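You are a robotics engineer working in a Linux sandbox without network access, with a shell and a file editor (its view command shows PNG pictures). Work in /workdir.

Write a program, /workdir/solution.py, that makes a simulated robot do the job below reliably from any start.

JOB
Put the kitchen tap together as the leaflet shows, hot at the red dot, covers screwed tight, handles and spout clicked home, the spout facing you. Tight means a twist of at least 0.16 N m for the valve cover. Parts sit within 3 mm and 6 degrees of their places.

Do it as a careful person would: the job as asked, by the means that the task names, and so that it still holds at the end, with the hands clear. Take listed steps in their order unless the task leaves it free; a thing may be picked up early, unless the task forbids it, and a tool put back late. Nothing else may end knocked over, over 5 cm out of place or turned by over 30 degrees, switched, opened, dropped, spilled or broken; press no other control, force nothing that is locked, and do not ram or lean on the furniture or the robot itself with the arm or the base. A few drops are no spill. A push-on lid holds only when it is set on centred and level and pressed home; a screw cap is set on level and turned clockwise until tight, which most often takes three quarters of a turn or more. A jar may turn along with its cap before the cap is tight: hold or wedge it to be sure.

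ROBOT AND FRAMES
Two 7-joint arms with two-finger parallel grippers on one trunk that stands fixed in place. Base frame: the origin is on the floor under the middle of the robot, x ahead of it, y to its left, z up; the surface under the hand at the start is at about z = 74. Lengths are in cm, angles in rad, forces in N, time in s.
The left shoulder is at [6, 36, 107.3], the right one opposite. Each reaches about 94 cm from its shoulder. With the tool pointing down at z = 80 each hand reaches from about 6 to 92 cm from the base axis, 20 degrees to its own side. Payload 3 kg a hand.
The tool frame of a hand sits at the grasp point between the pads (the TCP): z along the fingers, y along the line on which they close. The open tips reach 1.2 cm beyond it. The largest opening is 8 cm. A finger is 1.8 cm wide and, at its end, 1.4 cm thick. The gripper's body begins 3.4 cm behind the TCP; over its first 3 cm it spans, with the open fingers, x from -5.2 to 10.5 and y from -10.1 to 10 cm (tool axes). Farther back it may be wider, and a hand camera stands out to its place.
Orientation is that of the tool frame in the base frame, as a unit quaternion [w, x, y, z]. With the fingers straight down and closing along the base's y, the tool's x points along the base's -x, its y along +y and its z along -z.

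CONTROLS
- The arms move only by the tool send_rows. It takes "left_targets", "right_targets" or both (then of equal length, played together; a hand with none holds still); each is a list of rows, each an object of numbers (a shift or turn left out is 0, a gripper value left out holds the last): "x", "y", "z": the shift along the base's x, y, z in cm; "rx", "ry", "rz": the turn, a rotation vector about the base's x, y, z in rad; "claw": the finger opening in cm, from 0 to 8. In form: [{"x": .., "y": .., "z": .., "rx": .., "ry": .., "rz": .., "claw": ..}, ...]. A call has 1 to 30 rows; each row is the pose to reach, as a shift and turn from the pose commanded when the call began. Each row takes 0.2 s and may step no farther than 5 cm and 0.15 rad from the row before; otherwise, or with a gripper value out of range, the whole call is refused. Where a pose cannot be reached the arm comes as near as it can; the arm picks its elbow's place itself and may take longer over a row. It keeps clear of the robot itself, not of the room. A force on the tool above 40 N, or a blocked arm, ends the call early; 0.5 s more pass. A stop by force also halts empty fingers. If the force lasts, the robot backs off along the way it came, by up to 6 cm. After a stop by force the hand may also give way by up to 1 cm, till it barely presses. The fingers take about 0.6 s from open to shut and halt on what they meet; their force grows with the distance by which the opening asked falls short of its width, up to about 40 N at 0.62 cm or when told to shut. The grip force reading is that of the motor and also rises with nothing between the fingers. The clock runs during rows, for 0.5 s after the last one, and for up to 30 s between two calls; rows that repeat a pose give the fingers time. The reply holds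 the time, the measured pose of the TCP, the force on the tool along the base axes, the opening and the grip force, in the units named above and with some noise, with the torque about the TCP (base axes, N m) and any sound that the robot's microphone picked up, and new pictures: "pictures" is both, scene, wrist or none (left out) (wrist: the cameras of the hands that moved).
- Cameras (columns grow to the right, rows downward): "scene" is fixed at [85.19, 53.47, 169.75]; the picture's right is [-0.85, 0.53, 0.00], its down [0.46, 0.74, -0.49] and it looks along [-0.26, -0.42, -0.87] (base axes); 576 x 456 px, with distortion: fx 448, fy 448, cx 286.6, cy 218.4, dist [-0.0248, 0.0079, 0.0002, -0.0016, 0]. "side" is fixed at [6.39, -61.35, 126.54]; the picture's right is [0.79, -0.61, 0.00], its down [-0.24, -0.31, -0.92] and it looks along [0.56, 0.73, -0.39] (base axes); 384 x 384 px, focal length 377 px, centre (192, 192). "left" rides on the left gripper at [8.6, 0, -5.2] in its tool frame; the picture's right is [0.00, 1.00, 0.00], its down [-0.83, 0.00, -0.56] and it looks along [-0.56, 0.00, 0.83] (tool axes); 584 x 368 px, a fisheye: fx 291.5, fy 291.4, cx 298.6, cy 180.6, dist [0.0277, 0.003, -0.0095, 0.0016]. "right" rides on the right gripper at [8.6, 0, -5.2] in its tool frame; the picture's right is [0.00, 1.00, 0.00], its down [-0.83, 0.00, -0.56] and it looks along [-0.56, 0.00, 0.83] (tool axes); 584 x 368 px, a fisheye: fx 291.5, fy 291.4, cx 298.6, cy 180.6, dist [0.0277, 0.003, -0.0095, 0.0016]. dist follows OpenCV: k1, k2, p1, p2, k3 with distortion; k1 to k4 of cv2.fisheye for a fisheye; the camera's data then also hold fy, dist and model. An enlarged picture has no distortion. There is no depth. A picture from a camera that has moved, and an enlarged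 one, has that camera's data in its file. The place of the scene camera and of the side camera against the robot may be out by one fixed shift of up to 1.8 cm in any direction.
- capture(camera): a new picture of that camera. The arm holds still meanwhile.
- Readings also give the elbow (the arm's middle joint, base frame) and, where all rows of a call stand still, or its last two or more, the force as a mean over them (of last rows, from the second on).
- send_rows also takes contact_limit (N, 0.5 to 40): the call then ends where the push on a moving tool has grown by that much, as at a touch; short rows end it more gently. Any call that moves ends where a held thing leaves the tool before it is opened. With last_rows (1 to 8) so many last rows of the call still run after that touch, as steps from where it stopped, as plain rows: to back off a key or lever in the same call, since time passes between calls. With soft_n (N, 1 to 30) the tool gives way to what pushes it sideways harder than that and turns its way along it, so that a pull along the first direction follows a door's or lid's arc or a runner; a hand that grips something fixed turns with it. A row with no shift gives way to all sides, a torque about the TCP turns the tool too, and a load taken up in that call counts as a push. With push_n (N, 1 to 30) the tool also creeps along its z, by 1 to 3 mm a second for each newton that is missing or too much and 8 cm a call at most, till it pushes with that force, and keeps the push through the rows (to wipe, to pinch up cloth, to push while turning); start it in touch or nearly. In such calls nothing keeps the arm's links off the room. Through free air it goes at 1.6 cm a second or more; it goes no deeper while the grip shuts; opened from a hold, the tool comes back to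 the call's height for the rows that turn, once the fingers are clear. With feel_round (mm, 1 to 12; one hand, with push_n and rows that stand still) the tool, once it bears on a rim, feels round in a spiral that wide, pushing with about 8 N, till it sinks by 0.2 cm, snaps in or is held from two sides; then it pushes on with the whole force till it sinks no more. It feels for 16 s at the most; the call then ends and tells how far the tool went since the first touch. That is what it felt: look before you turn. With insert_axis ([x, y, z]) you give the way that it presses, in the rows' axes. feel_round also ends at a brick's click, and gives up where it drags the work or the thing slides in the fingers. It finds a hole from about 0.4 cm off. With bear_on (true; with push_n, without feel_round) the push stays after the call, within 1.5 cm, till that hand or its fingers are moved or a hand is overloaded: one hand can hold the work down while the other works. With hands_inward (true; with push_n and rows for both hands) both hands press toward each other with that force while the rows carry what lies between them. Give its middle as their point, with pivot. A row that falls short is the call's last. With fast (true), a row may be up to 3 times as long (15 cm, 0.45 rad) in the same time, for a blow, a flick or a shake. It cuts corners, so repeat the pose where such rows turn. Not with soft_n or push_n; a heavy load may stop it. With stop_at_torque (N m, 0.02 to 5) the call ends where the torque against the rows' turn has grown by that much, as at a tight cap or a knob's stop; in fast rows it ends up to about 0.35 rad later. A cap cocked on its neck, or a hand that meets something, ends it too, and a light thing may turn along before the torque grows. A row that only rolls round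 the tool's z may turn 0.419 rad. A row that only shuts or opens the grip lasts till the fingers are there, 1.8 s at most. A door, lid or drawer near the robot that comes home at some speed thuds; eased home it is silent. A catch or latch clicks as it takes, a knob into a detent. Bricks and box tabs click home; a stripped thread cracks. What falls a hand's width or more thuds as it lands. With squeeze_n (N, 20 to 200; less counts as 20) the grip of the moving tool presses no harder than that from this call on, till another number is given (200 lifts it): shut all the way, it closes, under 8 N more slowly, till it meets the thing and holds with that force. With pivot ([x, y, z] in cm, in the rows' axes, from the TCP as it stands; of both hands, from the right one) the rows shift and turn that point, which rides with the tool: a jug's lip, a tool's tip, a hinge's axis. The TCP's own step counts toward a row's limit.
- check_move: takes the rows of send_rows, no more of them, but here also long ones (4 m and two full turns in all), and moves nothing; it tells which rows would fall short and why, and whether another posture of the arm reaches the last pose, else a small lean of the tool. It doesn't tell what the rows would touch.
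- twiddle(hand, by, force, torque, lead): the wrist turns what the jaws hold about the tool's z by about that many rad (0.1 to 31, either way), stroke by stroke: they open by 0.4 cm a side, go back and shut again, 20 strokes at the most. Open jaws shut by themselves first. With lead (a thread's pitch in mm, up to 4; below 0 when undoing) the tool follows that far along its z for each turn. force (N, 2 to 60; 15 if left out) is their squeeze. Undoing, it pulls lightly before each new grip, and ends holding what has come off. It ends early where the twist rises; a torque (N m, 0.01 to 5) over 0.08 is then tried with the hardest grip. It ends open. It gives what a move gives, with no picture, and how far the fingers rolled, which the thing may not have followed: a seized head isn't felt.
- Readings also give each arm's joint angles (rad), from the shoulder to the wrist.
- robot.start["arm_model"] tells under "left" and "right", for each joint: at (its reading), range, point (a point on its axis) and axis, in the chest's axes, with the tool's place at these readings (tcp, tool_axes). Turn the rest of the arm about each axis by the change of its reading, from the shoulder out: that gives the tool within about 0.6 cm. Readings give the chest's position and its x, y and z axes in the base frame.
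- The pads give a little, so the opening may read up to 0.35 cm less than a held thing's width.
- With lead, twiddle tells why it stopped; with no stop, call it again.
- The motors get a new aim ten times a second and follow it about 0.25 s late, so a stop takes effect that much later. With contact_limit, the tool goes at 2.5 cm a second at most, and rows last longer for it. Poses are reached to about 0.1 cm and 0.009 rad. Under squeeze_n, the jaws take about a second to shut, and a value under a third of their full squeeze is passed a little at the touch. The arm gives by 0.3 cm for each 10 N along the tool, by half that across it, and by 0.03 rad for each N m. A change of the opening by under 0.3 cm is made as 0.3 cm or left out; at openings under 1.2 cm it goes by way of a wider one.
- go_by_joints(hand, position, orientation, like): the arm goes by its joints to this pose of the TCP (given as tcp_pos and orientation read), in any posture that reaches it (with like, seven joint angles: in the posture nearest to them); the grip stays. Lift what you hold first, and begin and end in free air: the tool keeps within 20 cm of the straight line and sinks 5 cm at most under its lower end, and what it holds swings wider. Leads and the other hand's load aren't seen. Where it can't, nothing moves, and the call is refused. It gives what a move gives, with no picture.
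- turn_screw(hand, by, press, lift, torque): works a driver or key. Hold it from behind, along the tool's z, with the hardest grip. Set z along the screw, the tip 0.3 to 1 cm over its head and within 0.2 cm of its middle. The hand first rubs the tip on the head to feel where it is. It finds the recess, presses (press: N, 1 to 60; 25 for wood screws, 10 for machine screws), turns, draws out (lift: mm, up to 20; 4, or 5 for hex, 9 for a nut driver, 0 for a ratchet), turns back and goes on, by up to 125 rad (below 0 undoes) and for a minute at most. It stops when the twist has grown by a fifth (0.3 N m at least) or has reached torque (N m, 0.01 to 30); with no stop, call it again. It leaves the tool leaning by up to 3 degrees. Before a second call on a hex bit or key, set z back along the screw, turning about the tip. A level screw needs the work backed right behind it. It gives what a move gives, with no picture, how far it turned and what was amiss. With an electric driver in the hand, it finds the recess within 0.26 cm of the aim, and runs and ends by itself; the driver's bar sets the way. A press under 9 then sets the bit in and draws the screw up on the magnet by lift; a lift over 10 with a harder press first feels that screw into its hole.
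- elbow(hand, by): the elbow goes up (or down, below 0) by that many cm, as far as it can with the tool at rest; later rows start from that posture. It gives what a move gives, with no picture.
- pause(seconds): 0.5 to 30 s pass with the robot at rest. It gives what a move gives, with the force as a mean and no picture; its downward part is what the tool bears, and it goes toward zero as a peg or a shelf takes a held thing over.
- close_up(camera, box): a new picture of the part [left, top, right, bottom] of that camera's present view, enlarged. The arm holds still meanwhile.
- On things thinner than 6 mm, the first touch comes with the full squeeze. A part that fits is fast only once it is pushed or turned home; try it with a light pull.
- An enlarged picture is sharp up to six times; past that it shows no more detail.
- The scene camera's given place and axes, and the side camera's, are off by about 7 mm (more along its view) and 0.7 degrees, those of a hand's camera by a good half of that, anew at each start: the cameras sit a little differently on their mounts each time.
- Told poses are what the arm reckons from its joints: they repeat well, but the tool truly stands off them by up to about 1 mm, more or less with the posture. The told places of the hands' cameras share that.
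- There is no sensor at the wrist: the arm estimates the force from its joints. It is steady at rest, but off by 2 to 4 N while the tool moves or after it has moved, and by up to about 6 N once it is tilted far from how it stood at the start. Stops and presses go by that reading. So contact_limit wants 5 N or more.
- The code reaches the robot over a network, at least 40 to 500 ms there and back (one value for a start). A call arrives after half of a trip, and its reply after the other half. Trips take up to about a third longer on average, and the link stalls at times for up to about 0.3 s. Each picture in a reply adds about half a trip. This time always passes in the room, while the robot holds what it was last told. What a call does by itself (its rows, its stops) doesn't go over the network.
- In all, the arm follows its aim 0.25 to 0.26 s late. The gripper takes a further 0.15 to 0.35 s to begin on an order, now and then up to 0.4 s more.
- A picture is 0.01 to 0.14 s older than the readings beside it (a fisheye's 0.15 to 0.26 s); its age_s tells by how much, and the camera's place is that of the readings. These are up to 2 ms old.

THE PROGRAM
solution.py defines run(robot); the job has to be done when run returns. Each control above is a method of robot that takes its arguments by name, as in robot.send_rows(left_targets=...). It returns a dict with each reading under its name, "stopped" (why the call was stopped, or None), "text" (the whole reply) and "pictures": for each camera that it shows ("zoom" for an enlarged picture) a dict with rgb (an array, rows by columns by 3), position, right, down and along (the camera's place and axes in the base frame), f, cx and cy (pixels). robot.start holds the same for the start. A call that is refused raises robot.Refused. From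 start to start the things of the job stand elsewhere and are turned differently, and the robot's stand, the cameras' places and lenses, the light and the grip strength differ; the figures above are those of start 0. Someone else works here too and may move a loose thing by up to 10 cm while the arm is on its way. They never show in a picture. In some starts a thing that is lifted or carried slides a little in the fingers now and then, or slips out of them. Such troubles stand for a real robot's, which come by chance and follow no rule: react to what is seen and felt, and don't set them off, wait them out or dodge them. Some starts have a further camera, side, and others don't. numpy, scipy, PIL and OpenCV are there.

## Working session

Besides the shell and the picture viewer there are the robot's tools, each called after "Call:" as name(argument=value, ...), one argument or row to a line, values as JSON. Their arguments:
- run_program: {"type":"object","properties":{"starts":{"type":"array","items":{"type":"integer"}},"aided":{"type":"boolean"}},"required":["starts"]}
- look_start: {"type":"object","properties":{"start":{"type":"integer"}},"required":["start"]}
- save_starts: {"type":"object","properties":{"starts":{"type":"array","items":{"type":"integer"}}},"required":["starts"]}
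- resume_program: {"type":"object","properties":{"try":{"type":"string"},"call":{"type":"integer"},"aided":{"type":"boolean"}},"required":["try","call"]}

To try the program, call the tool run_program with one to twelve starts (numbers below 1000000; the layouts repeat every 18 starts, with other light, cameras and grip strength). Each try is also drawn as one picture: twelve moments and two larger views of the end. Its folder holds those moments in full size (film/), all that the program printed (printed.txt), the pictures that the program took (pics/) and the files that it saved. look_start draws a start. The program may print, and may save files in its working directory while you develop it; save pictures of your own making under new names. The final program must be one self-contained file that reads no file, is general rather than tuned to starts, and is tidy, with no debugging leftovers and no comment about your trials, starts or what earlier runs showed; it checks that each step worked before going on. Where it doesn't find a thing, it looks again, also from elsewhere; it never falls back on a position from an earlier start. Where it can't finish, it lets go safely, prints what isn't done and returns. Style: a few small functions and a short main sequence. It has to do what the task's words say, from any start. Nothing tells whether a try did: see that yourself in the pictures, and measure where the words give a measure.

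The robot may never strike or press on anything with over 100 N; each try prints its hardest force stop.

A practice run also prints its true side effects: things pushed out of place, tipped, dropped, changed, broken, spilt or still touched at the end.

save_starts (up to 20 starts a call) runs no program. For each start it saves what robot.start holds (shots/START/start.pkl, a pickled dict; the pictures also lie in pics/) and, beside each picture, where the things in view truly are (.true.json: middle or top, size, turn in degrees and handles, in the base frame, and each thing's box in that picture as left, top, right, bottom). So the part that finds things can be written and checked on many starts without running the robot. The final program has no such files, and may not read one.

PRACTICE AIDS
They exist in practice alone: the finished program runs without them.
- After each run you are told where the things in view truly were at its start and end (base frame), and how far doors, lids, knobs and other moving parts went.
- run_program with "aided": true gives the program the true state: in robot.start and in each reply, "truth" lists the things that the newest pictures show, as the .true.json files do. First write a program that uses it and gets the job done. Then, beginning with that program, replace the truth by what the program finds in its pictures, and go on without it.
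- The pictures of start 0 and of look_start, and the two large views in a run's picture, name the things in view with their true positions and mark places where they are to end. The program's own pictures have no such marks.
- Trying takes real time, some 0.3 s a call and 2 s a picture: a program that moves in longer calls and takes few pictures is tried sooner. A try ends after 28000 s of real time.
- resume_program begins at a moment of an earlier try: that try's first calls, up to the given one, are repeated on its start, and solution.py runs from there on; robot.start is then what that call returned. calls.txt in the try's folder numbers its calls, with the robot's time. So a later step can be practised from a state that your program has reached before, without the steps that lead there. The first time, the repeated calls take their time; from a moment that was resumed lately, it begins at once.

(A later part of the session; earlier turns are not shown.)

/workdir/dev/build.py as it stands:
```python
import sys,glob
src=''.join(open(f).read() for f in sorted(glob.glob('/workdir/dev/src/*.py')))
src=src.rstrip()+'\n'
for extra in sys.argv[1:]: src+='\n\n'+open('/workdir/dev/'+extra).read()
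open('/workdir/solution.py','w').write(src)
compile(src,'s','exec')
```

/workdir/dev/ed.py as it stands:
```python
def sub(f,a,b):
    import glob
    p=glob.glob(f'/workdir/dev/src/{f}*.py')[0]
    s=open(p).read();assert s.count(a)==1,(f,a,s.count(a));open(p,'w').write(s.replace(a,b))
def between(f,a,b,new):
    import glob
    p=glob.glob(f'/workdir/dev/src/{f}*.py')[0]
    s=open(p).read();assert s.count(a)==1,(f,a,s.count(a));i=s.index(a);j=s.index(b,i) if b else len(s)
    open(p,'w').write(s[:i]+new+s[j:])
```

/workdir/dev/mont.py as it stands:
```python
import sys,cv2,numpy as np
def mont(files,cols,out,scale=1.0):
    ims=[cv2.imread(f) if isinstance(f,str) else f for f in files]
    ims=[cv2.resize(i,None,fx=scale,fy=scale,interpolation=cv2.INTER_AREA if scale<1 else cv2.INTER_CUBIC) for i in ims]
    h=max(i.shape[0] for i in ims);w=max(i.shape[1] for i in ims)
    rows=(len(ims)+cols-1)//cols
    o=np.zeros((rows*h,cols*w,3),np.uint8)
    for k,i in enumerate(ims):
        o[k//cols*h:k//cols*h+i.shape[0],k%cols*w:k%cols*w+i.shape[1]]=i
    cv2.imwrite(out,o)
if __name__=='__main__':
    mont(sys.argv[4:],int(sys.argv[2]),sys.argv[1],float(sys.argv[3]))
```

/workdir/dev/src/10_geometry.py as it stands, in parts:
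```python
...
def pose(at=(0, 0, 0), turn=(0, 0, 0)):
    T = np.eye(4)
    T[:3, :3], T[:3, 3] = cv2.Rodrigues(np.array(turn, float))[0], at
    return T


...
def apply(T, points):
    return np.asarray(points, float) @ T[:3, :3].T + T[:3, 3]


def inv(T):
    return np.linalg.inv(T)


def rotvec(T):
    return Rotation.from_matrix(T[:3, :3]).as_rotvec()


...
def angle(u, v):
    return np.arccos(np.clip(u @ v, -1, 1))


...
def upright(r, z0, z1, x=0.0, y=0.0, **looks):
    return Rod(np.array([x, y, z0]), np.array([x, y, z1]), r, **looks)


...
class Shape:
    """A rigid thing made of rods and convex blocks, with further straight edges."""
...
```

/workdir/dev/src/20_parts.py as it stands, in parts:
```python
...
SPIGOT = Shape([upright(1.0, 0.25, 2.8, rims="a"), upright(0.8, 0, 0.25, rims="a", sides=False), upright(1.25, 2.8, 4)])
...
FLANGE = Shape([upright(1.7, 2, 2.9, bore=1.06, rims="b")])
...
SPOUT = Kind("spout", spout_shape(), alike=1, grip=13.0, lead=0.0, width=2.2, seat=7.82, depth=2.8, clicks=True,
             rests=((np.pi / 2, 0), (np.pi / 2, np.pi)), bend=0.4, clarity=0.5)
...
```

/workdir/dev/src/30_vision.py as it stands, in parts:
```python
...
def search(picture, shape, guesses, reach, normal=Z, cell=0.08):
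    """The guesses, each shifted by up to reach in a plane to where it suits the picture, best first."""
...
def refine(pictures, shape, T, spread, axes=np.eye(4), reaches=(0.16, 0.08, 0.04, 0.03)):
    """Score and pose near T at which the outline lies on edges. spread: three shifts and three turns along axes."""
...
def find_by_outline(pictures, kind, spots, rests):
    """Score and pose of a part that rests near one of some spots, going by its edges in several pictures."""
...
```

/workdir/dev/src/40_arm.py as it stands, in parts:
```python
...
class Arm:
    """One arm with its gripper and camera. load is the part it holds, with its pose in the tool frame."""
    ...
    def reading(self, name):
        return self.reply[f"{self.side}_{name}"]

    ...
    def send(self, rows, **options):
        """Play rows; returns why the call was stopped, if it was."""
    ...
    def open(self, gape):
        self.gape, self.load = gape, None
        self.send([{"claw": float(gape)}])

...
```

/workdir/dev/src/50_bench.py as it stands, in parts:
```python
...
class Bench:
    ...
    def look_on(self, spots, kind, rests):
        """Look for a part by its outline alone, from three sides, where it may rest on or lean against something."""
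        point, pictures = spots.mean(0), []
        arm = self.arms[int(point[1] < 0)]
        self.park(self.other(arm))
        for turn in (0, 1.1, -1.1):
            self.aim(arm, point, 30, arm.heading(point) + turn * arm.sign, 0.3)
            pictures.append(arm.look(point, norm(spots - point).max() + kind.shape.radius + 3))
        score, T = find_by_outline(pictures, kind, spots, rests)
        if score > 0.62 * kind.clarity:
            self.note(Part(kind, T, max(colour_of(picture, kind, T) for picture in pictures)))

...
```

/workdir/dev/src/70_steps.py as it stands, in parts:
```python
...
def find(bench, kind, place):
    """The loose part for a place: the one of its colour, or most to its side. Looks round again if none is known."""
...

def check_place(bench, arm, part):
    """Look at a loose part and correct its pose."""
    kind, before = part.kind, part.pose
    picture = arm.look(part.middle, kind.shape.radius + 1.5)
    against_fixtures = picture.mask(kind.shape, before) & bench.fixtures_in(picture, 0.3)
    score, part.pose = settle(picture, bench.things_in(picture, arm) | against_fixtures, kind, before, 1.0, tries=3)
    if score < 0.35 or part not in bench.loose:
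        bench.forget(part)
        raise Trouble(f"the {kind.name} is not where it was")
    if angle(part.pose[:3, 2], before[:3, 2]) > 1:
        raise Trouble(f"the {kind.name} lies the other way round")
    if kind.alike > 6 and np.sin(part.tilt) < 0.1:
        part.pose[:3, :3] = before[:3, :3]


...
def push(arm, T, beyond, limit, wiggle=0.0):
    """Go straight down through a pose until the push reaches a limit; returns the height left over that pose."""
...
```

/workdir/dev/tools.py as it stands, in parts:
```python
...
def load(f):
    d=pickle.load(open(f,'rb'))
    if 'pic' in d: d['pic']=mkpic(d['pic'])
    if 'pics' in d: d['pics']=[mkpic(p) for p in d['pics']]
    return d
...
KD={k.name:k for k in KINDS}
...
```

```bash
cd /workdir/dev; cat > t48.py <<'E'
from tools import *
k=int(sys.argv[1])
for f in ['071_start115/116','036_start55/020','054_start90/172','078_start153/017','078_start153/039','054_start99/164'][k::2]:
    d=load(f'/workdir/runs/{f}_ledge.pkl');kind=KD[d['kind']]
    s,T=find_by_outline(d['pics'],kind,d['spots'],kind.leanings)
    print(f,kind.name,round(s/kind.clarity,2),apply(T,kind.shape.middle),round(np.degrees(angle(T[:3,2],Z))),flush=True)
E
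python3 t48.py 0 & python3 t48.py 1; wait; grep -v "^   fit" /workdir/runs/079_start153/log.txt | cut -c1-190 | sed -n 5,40p
```

```text
071_start115/116 cover 0.6 [73.033  5.648 78.668] 115
036_start55/020 cover 0.49 [ 65.182 -15.434  79.862] 85
054_start90/172 bush 0.48 [61.583 35.376 76.906] 83
078_start153/039 cover 0.48 [68.138 -2.466 76.305] 109
078_start153/017 cover 0.53 [67.336 -1.236 75.42 ] 105
054_start99/164 bush 0.42 [77.815 -0.749 78.955] 63
  seen cover True (0.03, 0)
SURVEY 1
   recognise 11 0.55 handle cold [76.46 11.23 74.82 48.13 11.2 ] cpu 3.3
   recognise 12 0.38 cover  [75.45 11.23 75.87 90.   92.67] cpu 3.0
   recognise 13 0.44 bush  [ 74.97  10.93  75.33  80.21 100.83] cpu 3.0
   recognise 14 0.07 spout  [  67.64   -8.4    75.2    90.   -177.88] cpu 1.2
  loose [('handle', 'hot', 46.7, -8.1), ('bush', '', 68.4, 21.8), ('handle', 'cold', 54.9, -26.9), ('spout', '', 82.1, -37.9)]
LEDGE 16 cover 0.84 [ 76.29  10.33  77.31 143.19 171.48] cpu 6.1
PLAN #42 cover  [ 76.3  10.3  77.3 143.2] None cpu 4.3
RESCUE
PLAN #43 cover  [ 76.3  10.3  77.3 143.2] ('left', np.float64(3.8), array([76.3, 10.4, 75.6, -0. ,  0. , -1.6]), array([51.3, 11.4, 75.6, -0. , -0. , -1. ]), 143) cpu 6.5
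  LOAD True 3.68 [ 0.07  0.01 -0.05] [-0.    0.    0.05] true-fit None
  push 6 left 0.05 off [-0.    0.03] F [-0.6, -1.1, -1.0] True
   recognise 27 1.14 cover  [ 48.9   13.33  76.6  180.    -9.23] cpu 3.2
PLAN #63 cover  [ 48.9  13.3  76.6 180. ] ('right', 3.8, array([48.9, 13.2, 75.6,  0.4, -0.1,  1.4]), array([50.7, 12.2, 76.7, -0.5, -0.9,  2.6]), 95) cpu 4.3
  LOAD True 3.79 [-0.01  0.13  0.04] [-0.    0.02  0.  ] true-fit None
  push 6 left -0.19 off [0.07 0.02] F [-0.8, 4.7, 0.1] False
   recognise 37 0.86 cover  [49.71 13.05 75.87 90.   59.75] cpu 3.7
PLAN #85 cover  [49.7 13.  75.9 90. ] ('left', 3.8, array([51.4, 12.1, 76.1,  0.4,  0.7, -0.5]), array([ 74.3, -13.3,  85.7,  -0.7,  -0.4,  -1.1]), 0) cpu 1.1
   load True 3.77 [ 0.08  0.02 -0.02] [ 0. -0.  0.] true-fit None
  shift [ 0.08 -0.05  0.  ]
  push 8 left 0.47 off [ 0.02 -0.  ] F [-0.9, -2.5, 0.4] True
  seen cover False (0.56, -2)
  touch screw_tight right [ 74.4 -13.5  86.2   0.   -0.    0.    1. ]
  # 114 twiddle 839.0 fingers rolled: 18.5
  # 115 twiddle 863.0 fingers rolled: 0.471 STOP the twist at the wrist rose to the torque asked for
  seen cover True (0.08, -3)
The steps are done.
cpu 47
```

```bash
cd /workdir/runs; tail -n 14 077_start151/log.txt | cut -c1-200; sed -n 298,308p 077_start151/calls.txt; for r in 075_start125 076_start144 077_start155; do grep -B3 -A2 "STOP" $r/log.txt | grep -A5 -B3 "force" | tail -n 7 | cut -c1-200; done; ls 077_start151/*plan.pkl | tail -n 2
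```

```text
   fit 167 inspect handle 0.66 [69.55 16.55 87.02  0.   90.1 ]
   fit 168 inspect handle 0.65 [69.54 16.55 87.01  0.   90.41]
   fit 169 inspect handle 0.65 [69.55 16.55 87.02  0.   90.12]
   fit 170 inspect handle 0.66 [69.55 16.55 87.02  0.   90.09]
   fit 171 inspect handle 0.63 [69.56 16.56 87.02  0.   89.88]
  seen handle True (0.02, 0)
   fit 172 inspect handle 0.64 [69.49  1.51 86.99  0.   88.49]
   fit 173 inspect handle 0.63 [69.49  1.51 87.    0.   88.47]
   fit 174 inspect handle 0.64 [69.49  1.51 86.99  0.   88.49]
   fit 175 inspect handle 0.33 [ 69.51   1.52  86.92   0.   109.39]
   fit 176 inspect handle 0.63 [69.49  1.51 87.    0.   88.49]
  seen handle True (-0.01, -1)
The tap is together.
cpu 99
298 769.9 s close_up
299 770.1 s close_up
300 777.5 s send_rows
301 779.1 s send_rows
302 785.6 s send_rows
303 788.7 s send_rows
304 790.4 s send_rows
305 792.6 s send_rows
306 795.7 s send_rows
307 798.9 s send_rows
308 799.1 s close_up
   fit 158 socket_shift FLANGE 1.06 [69.73 -0.98 81.8   0.   -0.29]
  shift [ 0.14 -0.    0.  ]
  push 8 left 0.18 off [-0.04  0.08] F [-0.1, -0.3, -0.8] True
  # 294 send_ro 724.8 heard: snap STOP the force on the tool passed its limit at 55 N (the readings
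  push 30 left -0.03 off [-0.21  0.02] F [-4.1, -2.3, 0.3] True
   fit 159 inspect spout 0.55 [69.55 -1.04 81.73  0.   -0.52]
   fit 186 socket_shift FLANGE 0.76 [64.69 13.89 81.8   0.   -0.39]
  shift [ 0.11 -0.04  0.  ]
  push 8 left 0.25 off [0.02 0.01] F [-2.9, 0.3, 2.8] True
  # 344 send_ro 915.9 heard: snap STOP the force on the tool passed its limit at 60 N (the readings
  push 30 left 0.07 off [-0.23 -0.02] F [-4.5, -1.9, 2.6] True
   fit 187 inspect spout 0.63 [64.59 13.89 81.76  0.   -0.17]
   fit 158 socket_shift FLANGE 0.9 [74.44  8.81 81.8   0.    0.21]
  shift [ 0.01 -0.14  0.  ]
  push 8 left 0.23 off [-0.01  0.05] F [0.6, -3.2, 2.9] True
  # 296 send_ro 741.9 heard: snap STOP the force on the tool passed its limit at 40 N (the readings
  push 30 left 0.08 off [-0.11  0.15] F [-0.4, -1.8, 1.5] True
   fit 159 inspect spout 0.61 [74.44  8.95 81.79  0.    0.75]
077_start151/125_plan.pkl
077_start151/145_plan.pkl
```

```bash
cd /workdir/runs; grep -v "^   fit" 077_start151/log.txt | grep -A8 "PLAN.*spout" | cut -c1-220; for d in 07[5-7]_start*; do echo -n "$d "; grep -v "^   fit" $d/log.txt | awk '/PLAN.*spout/{f=1} f&&/push|snap/{printf "%s |", substr($0,1,75)} /seen spout/{f=0}' | sed 's/off \[[^]]*\]//g; s/  */ /g' | cut -c1-200; echo; done | grep .
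```

```text
PLAN #282 spout  [ 71.1 -12.2  75.2  90. ] ('right', 2.2, array([ 70.6, -27.5,  75.6,   0.7,   0.2,  -1.2]), array([69.1,  8.6, 97.2,  0.9, -0.3,  1.8]), 0) cpu 0.2
  LOAD True 2.29 [ 0.37 -0.19  0.27] [ 0.05  0.   -0.06] true-fit None
  shift [0.17 0.03 0.  ]
  push 8 left 0.2 off [-0.02  0.03] F [-0.1, -1.9, 5.2] True
  # 303 send_ro 788.7 heard: snap STOP the force on the tool passed its limit at 76 N (the readings
  push 30 left -0.05 off [-0.3  -0.06] F [-2.3, -4.3, 1.9] True
  seen spout True (-0.13, 0)
  seen handle True (0.02, 0)
  seen handle True (-0.01, -1)
075_start125  push 8 left 0.18 F [-0.1, -0.3, -0.8] True | # 294 send_ro 724.8 heard: snap STOP the force on the tool passed its lim | push 30 left -0.03 F [-4.1, -2.3, 0.3] True |
075_start126  push 8 left 0.2 F [1.5, -1.2, -0.3] True | # 295 send_ro 803.5 heard: snap | push 30 left 0.05 F [1.1, 1.7, -0.3] True |
075_start127  push 8 left 0.24 F [-1.5, -0.6, 1.9] True | # 279 send_ro 720.1 heard: snap | push 30 left -0.05 F [-6.5, -1.1, 2.5] True |
075_start128  push 8 left 0.41 F [0.3, -1.3, 0.9] True | # 275 send_ro 675.9 heard: snap | push 30 left 0.08 F [-0.6, -0.1, 1.8] True |
075_start129  push 8 left 0.29 F [-0.7, -1.3, 3.0] True | # 277 send_ro 717.4 heard: snap | push 30 left -0.42 F [-1.8, -0.8, 1.3] False |
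075_start130  push 8 left 0.33 F [-0.2, 2.7, 0.3] True | # 301 send_ro 776.2 heard: snap | push 30 left 0.13 F [-4.8, 2.3, 0.0] True |
075_start131  push 8 left 0.18 F [-2.1, -0.5, 3.1] True | # 292 send_ro 709.1 heard: snap | push 30 left 0.0 F [-4.7, -0.3, 3.7] True |
075_start132  push 8 left 0.26 F [-2.2, -0.9, 0.1] True | # 277 send_ro 674.8 heard: snap | push 30 left 0.07 F [-4.7, 0.5, 0.2] True |
075_start133  push 8 left 0.21 F [-2.6, -1.7, 3.9] True | # 355 send_ro 832.9 heard: snap | push 30 left -0.0 F [-6.6, -4.0, 4.0] True |
075_start134  push 8 left 0.16 F [0.5, -2.9, -0.7] True | # 274 send_ro 650.6 heard: snap | push 30 left -0.02 F [-1.8, -0.2, -0.8] True |
075_start135  push 8 left 0.33 F [1.0, 2.1, 0.4] True | # 342 send_ro 820.9 heard: snap | push 30 left -0.22 F [0.4, 0.4, 0.2] False |
075_start136  push 8 left 0.24 F [-1.3, -1.5, 4.1] True | # 275 send_ro 670.3 heard: snap | push 30 left 0.07 F [-0.8, 1.2, 2.9] True |
076_start137  push 8 left 0.26 F [-0.9, -1.5, -0.4] True | # 306 send_ro 743.8 heard: snap | push 30 left 0.05 F [-4.8, -3.0, 1.1] True |
076_start138  push 8 left 0.31 F [0.6, 4.0, -0.8] True | # 402 send_ro 945.0 heard: snap | push 30 left -0.03 F [0.8, 4.2, -0.9] True |
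076_start139  push 8 left 0.27 F [2.3, 2.8, 1.5] True | # 284 send_ro 674.2 heard: snap | push 30 left 0.08 F [-2.4, 2.0, 1.0] True |
076_start140  push 8 left 0.48 F [-1.6, 1.0, 5.1] True | # 290 send_ro 698.2 heard: snap | push 30 left 0.18 F [-4.8, 0.7, 4.4] True |
076_start141  push 8 left 0.26 F [1.3, 2.0, 2.0] True | # 285 send_ro 699.9 heard: snap | push 30 left 0.02 F [-2.3, -0.1, 2.4] True |
076_start142  push 8 left 0.27 F [1.5, 1.2, 3.4] True | # 293 send_ro 833.8 heard: snap | push 30 left 0.07 F [-1.9, 2.6, 0.7] True |
076_start143  push 8 left 0.31 F [-1.7, -3.3, 1.8] True | # 344 send_ro 834.8 heard: snap | push 30 left 0.11 F [-3.2, -2.3, 0.9] True |
076_start144  push 8 left 0.25 F [-2.9, 0.3, 2.8] True | # 344 send_ro 915.9 heard: snap STOP the force on the tool passed its lim | push 30 left 0.07 F [-4.5, -1.9, 2.6] True |
076_start145  push 8 left 0.32 F [0.0, -0.1, 1.5] True | # 297 send_ro 773.6 heard: snap | push 30 left 0.08 F [-2.7, -0.5, 2.0] True |
076_start146  push 8 left 0.23 F [-1.1, 1.4, -1.0] True | # 287 send_ro 762.9 heard: snap | push 30 left -0.06 F [-4.3, 2.2, -0.8] True |
076_start147  push 8 left 0.23 F [1.4, -0.3, -0.1] True | # 275 send_ro 670.5 heard: snap | push 30 left 0.0 F [1.4, -0.2, -2.9] True |
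076_start148  push 8 left 0.21 F [-1.3, 1.3, -0.7] True | # 331 send_ro 810.1 heard: snap | push 30 left 0.05 F [-2.6, 0.3, 1.6] True |
077_start149  push 8 left 0.22 F [-1.2, -2.1, 1.7] True | # 282 send_ro 714.3 heard: snap | push 30 left 0.07 F [-2.8, -0.5, -1.4] True |
077_start150  push 8 left 0.23 F [0.3, 0.9, -1.0] True | # 313 send_ro 772.1 heard: snap | push 30 left 0.01 F [-1.5, 3.6, -1.6] True |
077_start151  push 8 left 0.2 F [-0.1, -1.9, 5.2] True | # 303 send_ro 788.7 heard: snap STOP the force on the tool passed its lim | push 30 left -0.05 F [-2.3, -4.3, 1.9] True |
077_start152  push 8 left 0.26 F [-2.2, 1.6, 1.4] True | # 273 send_ro 677.9 heard: snap | push 30 left 0.09 F [-4.7, 3.1, 1.7] True |
077_start153 
077_start154  push 8 left 0.2 F [-3.3, 3.5, -2.5] True | # 277 send_ro 767.7 heard: snap | push 30 left -0.02 F [-4.9, 2.9, -2.4] True |
077_start155  push 8 left 0.23 F [0.6, -3.2, 2.9] True | # 296 send_ro 741.9 heard: snap STOP the force on the tool passed its lim | push 30 left 0.08 F [-0.4, -1.8, 1.5] True |
077_start156  push 8 left 0.35 F [-1.5, 0.2, -2.5] True | # 276 send_ro 755.8 heard: snap | push 30 left 0.19 F [-3.7, -0.4, -1.3] True |
077_start157  push 8 left 0.26 F [0.4, 0.5, 1.3] True | # 291 send_ro 717.4 heard: snap | push 30 left -0.0 F [-1.7, 1.3, 1.0] True |
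077_start158  push 8 left 0.31 F [0.3, 0.0, 2.2] True | # 311 send_ro 833.4 heard: snap | push 30 left 0.07 F [-2.6, -0.1, 1.8] True |
077_start159  push 8 left 0.29 F [-2.1, -1.5, -0.7] True | # 291 send_ro 752.2 heard: snap | push 30 left 0.0 F [-4.3, -0.2, -0.4] True |
077_start160  push 8 left 0.3 F [0.0, 2.2, 1.2] True | # 282 send_ro 723.1 heard: snap | push 30 left 0.04 F [-6.7, 0.2, 1.6] True |
```

```bash
cd /workdir/dev; python3 - <<'E'
from ed import *
sub('50','score > 0.62 * kind.clarity','score > 0.65 * kind.clarity')
E
cat > m_click.py <<'E'
# practice only: the click push alone
def _run(robot):
    now=robot._r.start['time_s']
    robot._r.start['pictures']={s:None for s in ('left','right')}
    arm=min([Arm(robot,'left'),Arm(robot,'right')],key=lambda a:a.pose[2,3])
    how=open('/workdir/dev/how.txt').read().split()
    sq,wig=float(how[0]),float(how[1])
    print('The variant',how,arm.side,arm.reading('opening'),arm.reading('grasp_force'))
    T=arm.pose
    if sq: arm.send([{'claw':0.0}],squeeze_n=sq);print('The grip',arm.reading('opening'),arm.reading('grasp_force'))
    push(arm,T,1.8,30,wig)
    print('The push',arm.reply['text'][:900])
E
echo "20 0" > how.txt; python3 build.py dbg.py m_click.py
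```

```text
(no output)
```

Call:
resume_program(
  try="077_start151",
  call=302,
)

```text
start 151: the program ran to its end; ended at 790 s after 2 calls; force stops 1, the hardest at 59 N; side effects: tap spout is still touched; picture: runs/080_start151/film.png
truly, at the start (base frame, cm): hot tap valve middle [59.7, 15.3, 77.0], turned -42.0 degrees; cold tap valve middle [80.7, 10.1, 77.0], turned 34.0 degrees; spout bush middle [71.4, 49.4, 75.4], turned -3.0 degrees; valve cover middle [92.6, 31.3, 75.3], turned 84.0 degrees; hot tap handle middle [46.9, 0.2, 75.6], turned 57.0 degrees; valve cover middle [81.9, 38.2, 75.3], turned -119.0 degrees; cold tap handle middle [55.5, -19.7, 75.6], turned -18.0 degrees; tap spout middle [76.5, -23.1, 75.2], turned -130.0 degrees
truly, at the end (base frame, cm): hot tap valve middle [69.5, 16.6, 85.5], turned -150.0 degrees; cold tap valve middle [69.5, 1.5, 85.5], turned 152.0 degrees; spout bush middle [69.5, 9.0, 83.3], turned -3.0 degrees; valve cover middle [69.5, 1.5, 85.1], turned -148.0 degrees; hot tap handle middle [69.5, 16.6, 88.6], turned 90.0 degrees; valve cover middle [69.5, 16.5, 85.1], turned -149.0 degrees; cold tap handle middle [69.5, 1.5, 88.6], turned -1.0 degrees; tap spout middle [63.5, 9.0, 91.9], turned -90.0 degrees; tap leaflet middle [98.1, 5.2, 87.3], turned -94.0 degrees
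The variant ['20', '0'] right 2.29 32.9
The grip 2.3 20.3
The push time_s: 790.1
left_tcp_pos: [63.39, 21.31, 104.07]
left_orientation: [0.129, 0.516, 0.843, -0.078]
left_ft_force: [-1.7, 0.8, 1.2]
left_torque: [-0.08, -0.44, 0.28]
left_opening: 4.7
left_grasp_force: 0.1
left_joint angles: [0.147, 0.08, 0.059, 2.108, 0.325, 0.787, -1.103]
left_elbow: [16.5, 34.01, 138.1]
right_tcp_pos: [68.9, 8.57, 97.06]
right_orientation: [-0.406, 0.674, -0.587, -0.192]
right_ft_force: [-2.6, -4.8, 4.7]
right_torque: [-0.4, 0.04, 0.28]
right_opening: 2.34
right_grasp_force: 21.2
right_joint angles: [0.127, 0.675, 0.559, 1.667, 1.026, 0.354, -2.136]
right_elbow: [30.4, -28.41, 127.59]
right joints allow a turn about the tool's z of: [4.189, -2.793]
chest position: [-0.0, -0.0, 107.29]
chest axes: [[1.0, 0.0, 0.0001], [0.0, 1.0, 0.0001], [-0.0001, -0.0001, 1.0]]
heard: snap
stops so far: 1, the hardest at 59 N
stopped in row 13 (right hand): the force on the tool passed
```

```bash
cd /workdir/dev; echo "0 0.05" > how.txt; sed -i "s/print('The push',arm.reply\['text'\]\[:900\])/print('The push',arm.reply['text'].split('chest axes')[1][60:400],arm.pose[:3,3]-T[:3,3])/" m_click.py; python3 build.py dbg.py m_click.py
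```

```text
(no output)
```

Call:
resume_program(
  try="077_start151",
  call=302,
)

```text
start 151: the program ran to its end; ended at 789 s after 1 calls; force stops 1, the hardest at 69 N; side effects: tap spout is still touched; picture: runs/081_start151/film.png
truly, at the start (base frame, cm): hot tap valve middle [59.7, 15.3, 77.0], turned -42.0 degrees; cold tap valve middle [80.7, 10.1, 77.0], turned 34.0 degrees; spout bush middle [71.4, 49.4, 75.4], turned -3.0 degrees; valve cover middle [92.6, 31.3, 75.3], turned 84.0 degrees; hot tap handle middle [46.9, 0.2, 75.6], turned 57.0 degrees; valve cover middle [81.9, 38.2, 75.3], turned -119.0 degrees; cold tap handle middle [55.5, -19.7, 75.6], turned -18.0 degrees; tap spout middle [76.5, -23.1, 75.2], turned -130.0 degrees
truly, at the end (base frame, cm): spout bush middle [69.5, 9.0, 83.3], turned -3.0 degrees; valve cover middle [69.5, 1.5, 85.1], turned -148.0 degrees; hot tap handle middle [69.5, 16.6, 88.6], turned 90.0 degrees; valve cover middle [69.5, 16.5, 85.1], turned -149.0 degrees; cold tap handle middle [69.5, 1.5, 88.6], turned -1.0 degrees; tap spout middle [63.5, 9.2, 91.9], turned -91.0 degrees; tap leaflet middle [98.1, 5.2, 87.3], turned -94.0 degrees
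The variant ['0', '0.05'] right 2.29 32.9
The push 
heard: snap
stops so far: 1, the hardest at 69 N
stopped in row 13 (right hand): the force on the tool passed its limit at 69 N (the readings are from after the stop); the commanded pose is now the measured one [-0.25 -0.03 -0.38]
```

```bash
cd /workdir/dev; cat > m_click.py <<'E'
# practice only: the click push alone
def _run(robot):
    now=robot._r.start['time_s']
    robot._r.start['pictures']={s:None for s in ('left','right')}
    arm=min([Arm(robot,'left'),Arm(robot,'right')],key=lambda a:a.pose[2,3])
    T=arm.pose
    def rep(): print('The step',arm.clicks,(arm.reply['stopped'] or '')[:100],arm.pose[:3,3]-T[:3,3],rotvec(arm.pose@inv(T))*100,arm.reading('ft_force'),arm.reading('torque'))
    exec(open('/workdir/dev/how.txt').read(),dict(globals(),**locals()))
E
cat > how.txt <<'E'
rep()
for i in range(14):
    arm.send([{'z':-0.1},{'z':-0.1},{'z':-0.1}]);rep()
    if arm.clicks or arm.reply['stopped']: break
E
python3 build.py dbg.py m_click.py
```

```text
(no output)
```

Call:
resume_program(
  try="077_start151",
  call=302,
)

```text
start 151: the program ran to its end; ended at 798 s after 10 calls; force stops 1, the hardest at 75 N; side effects: tap spout is still touched; picture: runs/082_start151/film.png
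truly, at the start (base frame, cm): hot tap valve middle [59.7, 15.3, 77.0], turned -42.0 degrees; cold tap valve middle [80.7, 10.1, 77.0], turned 34.0 degrees; spout bush middle [71.4, 49.4, 75.4], turned -3.0 degrees; valve cover middle [92.6, 31.3, 75.3], turned 84.0 degrees; hot tap handle middle [46.9, 0.2, 75.6], turned 57.0 degrees; valve cover middle [81.9, 38.2, 75.3], turned -119.0 degrees; cold tap handle middle [55.5, -19.7, 75.6], turned -18.0 degrees; tap spout middle [76.5, -23.1, 75.2], turned -130.0 degrees
truly, at the end (base frame, cm): spout bush middle [69.5, 9.0, 83.3], turned -3.0 degrees; valve cover middle [69.5, 1.5, 85.1], turned -148.0 degrees; hot tap handle middle [69.5, 16.6, 88.6], turned 90.0 degrees; valve cover middle [69.5, 16.5, 85.1], turned -149.0 degrees; cold tap handle middle [69.5, 1.5, 88.6], turned -1.0 degrees; tap spout middle [63.5, 9.0, 91.9], turned -90.0 degrees; tap leaflet middle [98.1, 5.2, 87.3], turned -94.0 degrees
The step 0 stopped in row 29 (right hand): the force on the tool changed by as much as was asked; the commanded [0. 0. 0.] [-0.  0. -0.] [-0.1, -1.9, 5.2] [-0.44, 0.29, 0.33]
The step 0  [-0.01 -0.01  0.  ] [ 0.02 -0.25 -0.12] [-0.1, -2.0, 7.5] [-0.42, 0.27, 0.32]
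The step 0  [-0.02 -0.02 -0.01] [ 0.02 -0.25 -0.12] [-0.2, -2.1, 9.2] [-0.42, 0.28, 0.32]
The step 0  [-0.02 -0.02 -0.02] [ 0.12 -0.47 -0.36] [-0.4, -2.2, 10.8] [-0.42, 0.27, 0.32]
The step 0  [-0.03 -0.02 -0.03] [ 0.23 -0.33 -0.27] [-0.5, -2.3, 12.5] [-0.41, 0.29, 0.33]
The step 0  [-0.03 -0.02 -0.03] [ 0.23 -0.33 -0.27] [-0.5, -2.3, 12.5] [-0.42, 0.28, 0.31]
The step 0  [-0.03 -0.02 -0.03] [ 0.37 -0.45 -0.31] [-0.6, -2.4, 14.3] [-0.42, 0.31, 0.32]
The step 0  [-0.03 -0.02 -0.04] [ 0.37 -0.45 -0.31] [-0.7, -2.4, 16.1] [-0.43, 0.32, 0.32]
The step 0  [-0.03 -0.02 -0.05] [ 0.37 -0.45 -0.31] [-0.8, -2.5, 17.8] [-0.44, 0.33, 0.33]
The step 0  [-0.04 -0.02 -0.05] [ 0.37 -0.45 -0.31] [-1.1, -2.6, 19.5] [-0.44, 0.37, 0.33]
The step 1 stopped in row 2 (right hand): the force on the tool passed its limit at 75 N (the readings are from [-0.31 -0.06 -0.27] [ 0.32 -0.57 -0.06] [-3.5, -4.6, 2.8] [-0.21, 0.04, 0.35]
```

```bash
cd /workdir/runs; python3 - <<'E'
import glob,re,numpy as np
rows=[]
for f in sorted(glob.glob('06[89]_start*/log.txt')+glob.glob('07[1567]_start*/log.txt')):
    t=open(f).read()
    i=t.rfind('PLAN',0,t.find('socket_shift FLANGE'))
    if 'socket_shift FLANGE' not in t: continue
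    s=t[i:]
    side=re.search(r"\('(\w+)'",s).group(1)
    g=re.findall(r'array\(\[([^\]]*)\]',s.split('\n')[0])[1]
    m=re.search(r'push 30 left (\S+) off \[([^\]]*)\] F (\[[^\]]*\])',s)
    if not m: continue
    stop=re.search(r'limit at (\d+)',s)
    off=np.array(m.group(2).split(),float)
    rows.append((side,off[0],off[1],stop and stop.group(1),f[4:12],[float(x) for x in g.split(',')][3:]))
for side in('left','right'):
    a=np.array([r[1:3] for r in rows if r[0]==side]);print(side,len(a),a.mean(0).round(2),a.std(0).round(2))
for r in sorted(rows,key=lambda r:-np.hypot(r[1],r[2]))[:16]: print(r)
E
```

```text
left 0 nan nan
right 57 [-0.16  0.09] [0.07 0.07]
('right', np.float64(-0.26), np.float64(0.27), None, 'start124', [1.3, -0.1, -1.3])
('right', np.float64(-0.27), np.float64(0.2), None, 'start112', [1.2, -0.2, -1.3])
('right', np.float64(-0.3), np.float64(0.1), None, 'start160', [1.2, -0.2, -1.3])
('right', np.float64(-0.19), np.float64(0.25), None, 'start130', [1.2, -0.2, -1.3])
('right', np.float64(-0.3), np.float64(-0.06), '76', 'start151', [0.9, -0.3, 1.8])
('right', np.float64(-0.19), np.float64(0.23), None, 'start140', [0.9, -0.3, 1.8])
('right', np.float64(-0.25), np.float64(0.16), None, 'start114', [0.9, -0.3, 1.8])
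('right', np.float64(-0.25), np.float64(0.12), None, 'start152', [0.9, -0.3, 1.8])
('right', np.float64(-0.21), np.float64(0.18), None, 'start143', [0.9, -0.3, 1.8])
('right', np.float64(-0.26), np.float64(0.07), None, 'start105', [0.9, -0.3, 1.8])
('right', np.float64(-0.21), np.float64(0.16), None, 'start117', [0.9, -0.3, 1.8])
('right', np.float64(-0.2), np.float64(0.17), None, 'start142', [1.2, -0.2, -1.3])
('right', np.float64(-0.26), np.float64(-0.01), None, 'start137', [0.9, -0.3, 1.8])
('right', np.float64(-0.2), np.float64(0.14), None, 'start104', [0.9, -0.3, 1.8])
('right', np.float64(-0.24), np.float64(0.04), None, 'start127', [0.9, -0.3, 1.8])
('right', np.float64(-0.15), np.float64(0.19), None, 'start132', [0.9, -0.3, 1.8])<stdin>:16: RuntimeWarning: Mean of empty slice.
numpy/_core/_methods.py:144: RuntimeWarning: invalid value encountered in scalar divide
  ret = ret.dtype.type(ret / rcount)
numpy/_core/_methods.py:222: RuntimeWarning: Degrees of freedom <= 0 for slice
  ret = _var(a, axis=axis, dtype=dtype, out=out, ddof=ddof,
numpy/_core/_methods.py:180: RuntimeWarning: invalid value encountered in divide
  arrmean = um.true_divide(arrmean, div, out=arrmean,
numpy/_core/_methods.py:214: RuntimeWarning: invalid value encountered in scalar divide
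  ret = ret.dtype.type(ret / rcount)
```

```bash
cd /workdir/dev; cat > how.txt <<'E'
arm.send([{'x':-0.15},{'x':-0.3},{'x':-0.3}]);rep()
push(arm,arm.pose,1.8,30);rep()
E
```

```text
(no output)
```

Call:
resume_program(
  try="077_start151",
  call=302,
)

```text
start 151: the program ran to its end; ended at 792 s after 3 calls; force stops 0; side effects: tap spout is still touched; picture: runs/083_start151/film.png
truly, at the start (base frame, cm): hot tap valve middle [59.7, 15.3, 77.0], turned -42.0 degrees; cold tap valve middle [80.7, 10.1, 77.0], turned 34.0 degrees; spout bush middle [71.4, 49.4, 75.4], turned -3.0 degrees; valve cover middle [92.6, 31.3, 75.3], turned 84.0 degrees; hot tap handle middle [46.9, 0.2, 75.6], turned 57.0 degrees; valve cover middle [81.9, 38.2, 75.3], turned -119.0 degrees; cold tap handle middle [55.5, -19.7, 75.6], turned -18.0 degrees; tap spout middle [76.5, -23.1, 75.2], turned -130.0 degrees
truly, at the end (base frame, cm): spout bush middle [69.5, 9.0, 83.3], turned -3.0 degrees; valve cover middle [69.5, 1.5, 85.1], turned -148.0 degrees; hot tap handle middle [69.5, 16.6, 88.6], turned 90.0 degrees; valve cover middle [69.5, 16.5, 85.1], turned -149.0 degrees; cold tap handle middle [69.5, 1.5, 88.6], turned -1.0 degrees; tap spout middle [63.5, 9.0, 91.9], turned -90.0 degrees; tap leaflet middle [98.1, 5.2, 87.3], turned -94.0 degrees
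The step 0  [-0.2  0.   0. ] [-0.23 -1.15 -0.27] [3.1, -2.6, 3.6] [-0.45, -0.07, 0.37]
The step 1  [-0.29 -0.11 -0.24] [ 0.41 -0.53 -0.18] [1.3, -4.9, 3.3] [-0.2, -0.06, 0.35]
```

```bash
cd /workdir/dev; cat > how.txt <<'E'
arm.send([{'x':-0.16,'y':0.09}]*2);rep()
push(arm,arm.pose,1.8,30);rep()
E
```

```text
(no output)
```

Call:
resume_program(
  try="077_start151",
  call=302,
)

```text
start 151: the program ran to its end; ended at 790 s after 2 calls; force stops 1, the hardest at 73 N; side effects: tap spout is still touched; picture: runs/084_start151/film.png
truly, at the start (base frame, cm): hot tap valve middle [59.7, 15.3, 77.0], turned -42.0 degrees; cold tap valve middle [80.7, 10.1, 77.0], turned 34.0 degrees; spout bush middle [71.4, 49.4, 75.4], turned -3.0 degrees; valve cover middle [92.6, 31.3, 75.3], turned 84.0 degrees; hot tap handle middle [46.9, 0.2, 75.6], turned 57.0 degrees; valve cover middle [81.9, 38.2, 75.3], turned -119.0 degrees; cold tap handle middle [55.5, -19.7, 75.6], turned -18.0 degrees; tap spout middle [76.5, -23.1, 75.2], turned -130.0 degrees
truly, at the end (base frame, cm): spout bush middle [69.5, 9.0, 83.3], turned -3.0 degrees; valve cover middle [69.5, 1.5, 85.1], turned -148.0 degrees; hot tap handle middle [69.5, 16.6, 88.6], turned 90.0 degrees; valve cover middle [69.5, 16.5, 85.1], turned -149.0 degrees; cold tap handle middle [69.5, 1.5, 88.6], turned -1.0 degrees; tap spout middle [63.5, 9.0, 91.9], turned -90.0 degrees; tap leaflet middle [98.1, 5.2, 87.3], turned -94.0 degrees
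The step 0  [-0.1   0.05  0.  ] [-0.28 -0.81 -0.28] [1.3, -2.8, 4.1] [-0.49, 0.06, 0.22]
The step 1 stopped in row 13 (right hand): the force on the tool passed its limit at 73 N (the readings are fro [-0.3  -0.01 -0.27] [ 0.21 -0.7  -0.14] [-2.0, -5.5, 5.4] [-0.48, 0.38, 0.34]
```

```bash
cd /workdir/dev; cat > how.txt <<'E'
arm.send([{'x':-0.15},{'x':-0.3},{'x':-0.3}]);rep()
for i in range(14):
    arm.send([{'z':-0.1},{'z':-0.2},{'z':-0.2}])
    if arm.clicks or arm.reply['stopped']: break
rep()
E
```

```text
(no output)
```

Call:
resume_program(
  try="077_start151",
  call=302,
)

```text
start 151: the program ran to its end; ended at 794 s after 7 calls; force stops 0; side effects: tap spout is still touched; picture: runs/085_start151/film.png
truly, at the start (base frame, cm): hot tap valve middle [59.7, 15.3, 77.0], turned -42.0 degrees; cold tap valve middle [80.7, 10.1, 77.0], turned 34.0 degrees; spout bush middle [71.4, 49.4, 75.4], turned -3.0 degrees; valve cover middle [92.6, 31.3, 75.3], turned 84.0 degrees; hot tap handle middle [46.9, 0.2, 75.6], turned 57.0 degrees; valve cover middle [81.9, 38.2, 75.3], turned -119.0 degrees; cold tap handle middle [55.5, -19.7, 75.6], turned -18.0 degrees; tap spout middle [76.5, -23.1, 75.2], turned -130.0 degrees
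truly, at the end (base frame, cm): spout bush middle [69.5, 9.0, 83.3], turned -3.0 degrees; valve cover middle [69.5, 1.5, 85.1], turned -148.0 degrees; hot tap handle middle [69.5, 16.6, 88.6], turned 90.0 degrees; valve cover middle [69.5, 16.5, 85.1], turned -149.0 degrees; cold tap handle middle [69.5, 1.5, 88.6], turned -1.0 degrees; tap spout middle [63.5, 9.0, 91.9], turned -90.0 degrees; tap leaflet middle [98.1, 5.2, 87.3], turned -94.0 degrees
The step 0  [-0.21  0.    0.  ] [-0.23 -1.15 -0.27] [3.1, -2.6, 3.6] [-0.44, -0.05, 0.37]
The step 1  [-0.31 -0.1  -0.22] [ 0.61 -1.23 -0.32] [-1.6, -5.1, 20.9] [-0.18, 0.16, 0.03]
```

```bash
cd /workdir/dev; cat > how.txt <<'E'
arm.send([{'x':-0.2},{'x':-0.2}]);rep()
for i in range(24):
    arm.send([{'z':-0.1},{'z':-0.1}])
    if i>6 or arm.clicks: rep()
    if arm.clicks or arm.reply['stopped']: break
E
```

```text
(no output)
```

Call:
resume_program(
  try="077_start151",
  call=302,
)

```text
start 151: the program ran to its end; ended at 797 s after 11 calls; force stops 0; side effects: tap spout is still touched; picture: runs/086_start151/film.png
truly, at the start (base frame, cm): hot tap valve middle [59.7, 15.3, 77.0], turned -42.0 degrees; cold tap valve middle [80.7, 10.1, 77.0], turned 34.0 degrees; spout bush middle [71.4, 49.4, 75.4], turned -3.0 degrees; valve cover middle [92.6, 31.3, 75.3], turned 84.0 degrees; hot tap handle middle [46.9, 0.2, 75.6], turned 57.0 degrees; valve cover middle [81.9, 38.2, 75.3], turned -119.0 degrees; cold tap handle middle [55.5, -19.7, 75.6], turned -18.0 degrees; tap spout middle [76.5, -23.1, 75.2], turned -130.0 degrees
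truly, at the end (base frame, cm): spout bush middle [69.5, 9.0, 83.3], turned -3.0 degrees; valve cover middle [69.5, 1.5, 85.1], turned -148.0 degrees; hot tap handle middle [69.5, 16.6, 88.6], turned 90.0 degrees; valve cover middle [69.5, 16.5, 85.1], turned -149.0 degrees; cold tap handle middle [69.5, 1.5, 88.6], turned -1.0 degrees; tap spout middle [63.5, 9.0, 91.9], turned -90.0 degrees; tap leaflet middle [98.1, 5.2, 87.3], turned -94.0 degrees
The step 0  [-0.15  0.02  0.  ] [-0.24 -0.89 -0.15] [2.2, -3.3, 3.8] [-0.44, -0.04, 0.27]
The step 0  [-0.16  0.01 -0.05] [ 0.09 -0.84 -0.22] [0.7, -3.2, 17.3] [-0.39, 0.19, 0.3]
The step 0  [-0.2   0.01 -0.07] [ 0.15 -1.17 -0.21] [1.4, -2.8, 18.6] [-0.35, 0.17, 0.37]
The step 1  [-0.31 -0.09 -0.25] [ 0.56 -0.9  -0.34] [-3.1, -4.7, 17.8] [-0.24, 0.28, 0.29]
```

```bash
cd /workdir/dev; cat > t49.py <<'E'
from tools import *
import re
R=[]
for lg in sorted(glob.glob('/workdir/runs/07[567]_start*/log.txt')):
    t=open(lg).read()
    m=re.findall(r'fit (\d+) \S+ spout ',t)
    w=re.findall(r'fit (\d+) (\S+) spout (\S+)',t)
    w=[(float(s),int(n)) for n,who,s in w if who!='inspect' and who!='check_place']
    m=re.search(r'push 30 left (\S+) off \[([^\]]*)\]',t[t.find('socket_shift FLANGE'):])
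    if not w or not m: continue
    n=max(w)[1];d=load(lg.replace('log.txt',f'{n:03d}_fit.pkl'));P=d['pics'];T=d['pose']
    off=np.array(m.group(2).split(),float)
    straight=Shape(SPIGOT.rods+[upright(1.1,4,13,rims='')])
    s,U=refine(P,straight,T,[.3]*3+[.05,.05,0],reaches=(.12,.08,.06,.06))
    s2,V=refine(P,SPOUT.shape,T,[.3]*3+[.05]*3,reaches=(.12,.08,.06,.06))
    R.append(np.r_[off,15*(U[:2,2]-T[:2,2]),15*(V[:2,2]-T[:2,2]),15*T[:2,2]]);print(lg[14:26],round(d['score'],2),round(s,2),R[-1].round(2))
R=np.array(R);print(R.mean(0),R.std(0));print(np.corrcoef(R.T)[:2].round(2))
E
python3 t49.py | tail -n 14
```

```text
077_start149 0.61 0.8 [-0.05  0.11  0.07  0.03  0.    0.   -0.87  0.5 ]
077_start150 0.64 0.82 [-0.14  0.13  0.14 -0.1   0.    0.01 -1.39  0.49]
077_start151 0.53 0.67 [-0.3  -0.06  0.32 -0.07  0.1   0.02 -1.17  0.15]
077_start152 0.64 0.87 [-0.25  0.12  0.08 -0.04  0.    0.01 -1.47  0.3 ]
077_start154 0.63 0.87 [-0.14  0.1   0.1  -0.05  0.   -0.   -1.15  0.44]
077_start155 0.61 0.79 [-0.11  0.15  0.22 -0.17  0.    0.   -1.05  0.37]
077_start156 0.67 0.9 [-0.18  0.11  0.02 -0.    0.    0.   -0.86  0.55]
077_start157 0.58 0.7 [-0.19 -0.02  0.27 -0.06 -0.01 -0.   -0.94  0.19]
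077_start158 0.63 0.83 [-0.13  0.05  0.05 -0.06  0.    0.   -1.11 -0.45]
077_start159 0.65 0.8 [-0.15  0.09  0.03 -0.01  0.   -0.   -0.84 -0.43]
077_start160 0.64 0.81 [-0.3   0.1   0.04  0.06  0.01 -0.   -0.74  0.31]
[-0.159  0.084  0.079 -0.015 -0.003  0.005 -1.001  0.255] [0.072 0.08  0.092 0.079 0.027 0.007 0.303 0.266]
[[ 1.   -0.08 -0.13 -0.29 -0.17 -0.05  0.06 -0.08]
 [-0.08  1.   -0.27  0.07 -0.02 -0.08 -0.15  0.48]]
```

```bash
cd /workdir/dev; python3 t49.py | head -n 24 | cut -c1-70
```

```text
075_start125 0.63 0.83 [-0.21  0.02 -0.04  0.08 -0.    0.01 -0.95  0.4
075_start126 0.61 0.75 [-0.09  0.04  0.15 -0.03  0.01  0.01 -1.08  0.3
075_start127 0.63 0.78 [-0.24  0.04  0.01  0.06  0.   -0.   -1.25  0.0
075_start128 0.63 0.81 [-0.15  0.15 -0.   -0.    0.    0.   -0.89  0.1
075_start129 0.62 0.76 [ 0.03 -0.08 -0.03  0.02 -0.01  0.01 -1.08 -0.1
075_start130 0.65 0.86 [-0.19  0.25  0.08 -0.02 -0.   -0.   -1.86  0.3
075_start131 0.67 0.87 [-0.16  0.16  0.09 -0.06 -0.   -0.   -1.13  0.5
075_start132 0.61 0.83 [-0.15  0.19  0.12 -0.08 -0.    0.   -1.14  0.4
075_start133 0.6 0.78 [-0.21 -0.03  0.21  0.01 -0.   -0.   -1.15  0.17
075_start134 0.64 0.8 [-0.18  0.08 -0.02  0.2  -0.02  0.02 -1.17  0.43
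075_start135 0.62 0.8 [-0.03 -0.05  0.15 -0.22 -0.    0.   -0.91 -0.42
075_start136 0.64 0.81 [-0.11  0.13  0.09 -0.03  0.   -0.01 -1.08  0.3
076_start137 0.6 0.79 [-0.26 -0.01  0.16 -0.02 -0.08  0.02 -0.53  0.03
076_start138 0.6 0.83 [-0.14  0.06 -0.01  0.02 -0.02  0.01 -0.65  0.37
076_start139 0.61 0.77 [-0.13  0.05  0.11 -0.03 -0.09  0.   -0.9   0.3
076_start140 0.64 0.85 [-0.19  0.23 -0.04  0.09  0.    0.01 -1.    0.1
076_start141 0.65 0.82 [-0.16  0.11  0.1  -0.06  0.    0.   -1.06  0.3
076_start142 0.6 0.76 [-0.2   0.17  0.11 -0.01  0.01  0.02 -0.19  0.43
076_start143 0.64 0.81 [-0.21  0.18 -0.1   0.11 -0.01  0.01 -1.13  0.4
076_start144 0.59 0.7 [-0.23 -0.02  0.07  0.    0.01 -0.   -1.05 -0.03
076_start145 0.66 0.84 [-0.04  0.1   0.12 -0.11  0.   -0.   -0.92  0.4
076_start146 0.65 0.84 [-0.17  0.15  0.07 -0.04  0.   -0.   -1.1   0.3
076_start147 0.62 0.82 [-0.08  0.04 -0.09  0.12 -0.02  0.01 -1.06  0.4
076_start148 0.56 0.73 [-0.12  0.1   0.1  -0.05 -0.    0.01 -0.18  0.3
```

```bash
cd /workdir/dev; cat > how.txt <<'E'
arm.send([{'x':-0.2},{'x':-0.2}]);rep()
push(arm,arm.pose,1.8,30);rep()
E
```

```text
(no output)
```

Call:
resume_program(
  try="076_start144",
  call=343,
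)

```text
start 144: the program ran to its end; ended at 920 s after 3 calls; force stops 0; side effects: tap spout is still touched; picture: runs/087_start144/film.png
truly, at the start (base frame, cm): hot tap valve middle [79.9, 9.4, 77.0], turned 50.0 degrees; cold tap valve middle [52.0, 29.0, 77.0], turned -117.0 degrees; spout bush middle [57.3, 22.6, 75.4], turned -11.0 degrees; valve cover middle [71.6, 47.5, 75.3], turned -61.0 degrees; hot tap handle middle [45.9, 3.0, 75.6], turned 135.0 degrees; valve cover middle [54.7, 43.4, 75.3], turned -149.0 degrees; cold tap handle middle [50.8, -12.5, 75.6], turned -40.0 degrees; tap spout middle [69.8, -16.6, 75.2], turned -122.0 degrees
truly, at the end (base frame, cm): hot tap valve middle [64.5, 21.6, 85.5], turned 30.0 degrees; cold tap valve middle [64.5, 6.5, 85.5], turned -150.0 degrees; spout bush middle [64.6, 14.0, 83.3], turned -61.0 degrees; valve cover middle [64.5, 21.5, 85.1], turned -80.0 degrees; hot tap handle middle [64.5, 21.6, 88.6], turned 0.0 degrees; valve cover middle [64.5, 6.5, 85.1], turned 170.0 degrees; cold tap handle middle [64.5, 6.5, 88.6], turned -1.0 degrees; tap spout middle [58.5, 14.0, 91.9], turned -90.0 degrees; tap leaflet middle [94.4, 16.0, 87.3], turned -90.0 degrees
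The step 0  [-0.11 -0.02  0.  ] [ 0.34 -0.56 -0.06] [-0.1, 0.8, 1.9] [0.33, -0.08, -0.07]
The step 1  [-0.25 -0.04 -0.16] [ 0.55 -0.64 -0.21] [-0.6, -0.9, 1.1] [0.48, 0.01, 0.0]
```

Call:
resume_program(
  try="075_start125",
  call=293,
)

```text
start 125: the program ran to its end; ended at 727 s after 2 calls; force stops 0; side effects: tap spout is still touched; picture: runs/088_start125/film.png
truly, at the start (base frame, cm): hot tap valve middle [47.1, 10.4, 77.0], turned -33.0 degrees; cold tap valve middle [59.9, -5.7, 77.0], turned 82.0 degrees; spout bush middle [79.1, 29.2, 75.4], turned 159.0 degrees; valve cover middle [71.5, 28.0, 75.3], turned -123.0 degrees; hot tap handle middle [61.8, -21.2, 75.6], turned 22.0 degrees; valve cover middle [72.5, 35.1, 75.3], turned 1.0 degrees; cold tap handle middle [56.1, -33.2, 75.6], turned -163.0 degrees; tap spout middle [77.7, -31.5, 75.2], turned -129.0 degrees; tap leaflet middle [95.0, 12.2, 87.3], turned -87.0 degrees
truly, at the end (base frame, cm): hot tap valve middle [69.5, 6.5, 85.5], turned -30.0 degrees; cold tap valve middle [69.5, -8.5, 85.5], turned 150.0 degrees; spout bush middle [69.6, -1.0, 83.3], turned 147.0 degrees; valve cover middle [69.5, -8.5, 85.1], turned -122.0 degrees; hot tap handle middle [69.5, 6.5, 88.6], turned -1.0 degrees; valve cover middle [69.5, 6.5, 85.1], turned -24.0 degrees; cold tap handle middle [69.5, -8.5, 88.6], turned -180.0 degrees; tap spout middle [63.5, -0.9, 91.9], turned -90.0 degrees; tap leaflet middle [95.0, 12.2, 87.3], turned -87.0 degrees
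The step 0  [-0.14  0.02  0.01] [ 0.21 -0.7  -0.14] [1.6, -0.8, -1.3] [0.01, -0.13, -0.23]
The step 1 stopped in row 20 (right hand): the force on the tool changed by as much as was asked; the commanded [-0.24  0.   -0.21] [ 1.03 -0.54 -0.08] [-0.7, -1.4, -1.4] [0.15, 0.09, -0.03]
```

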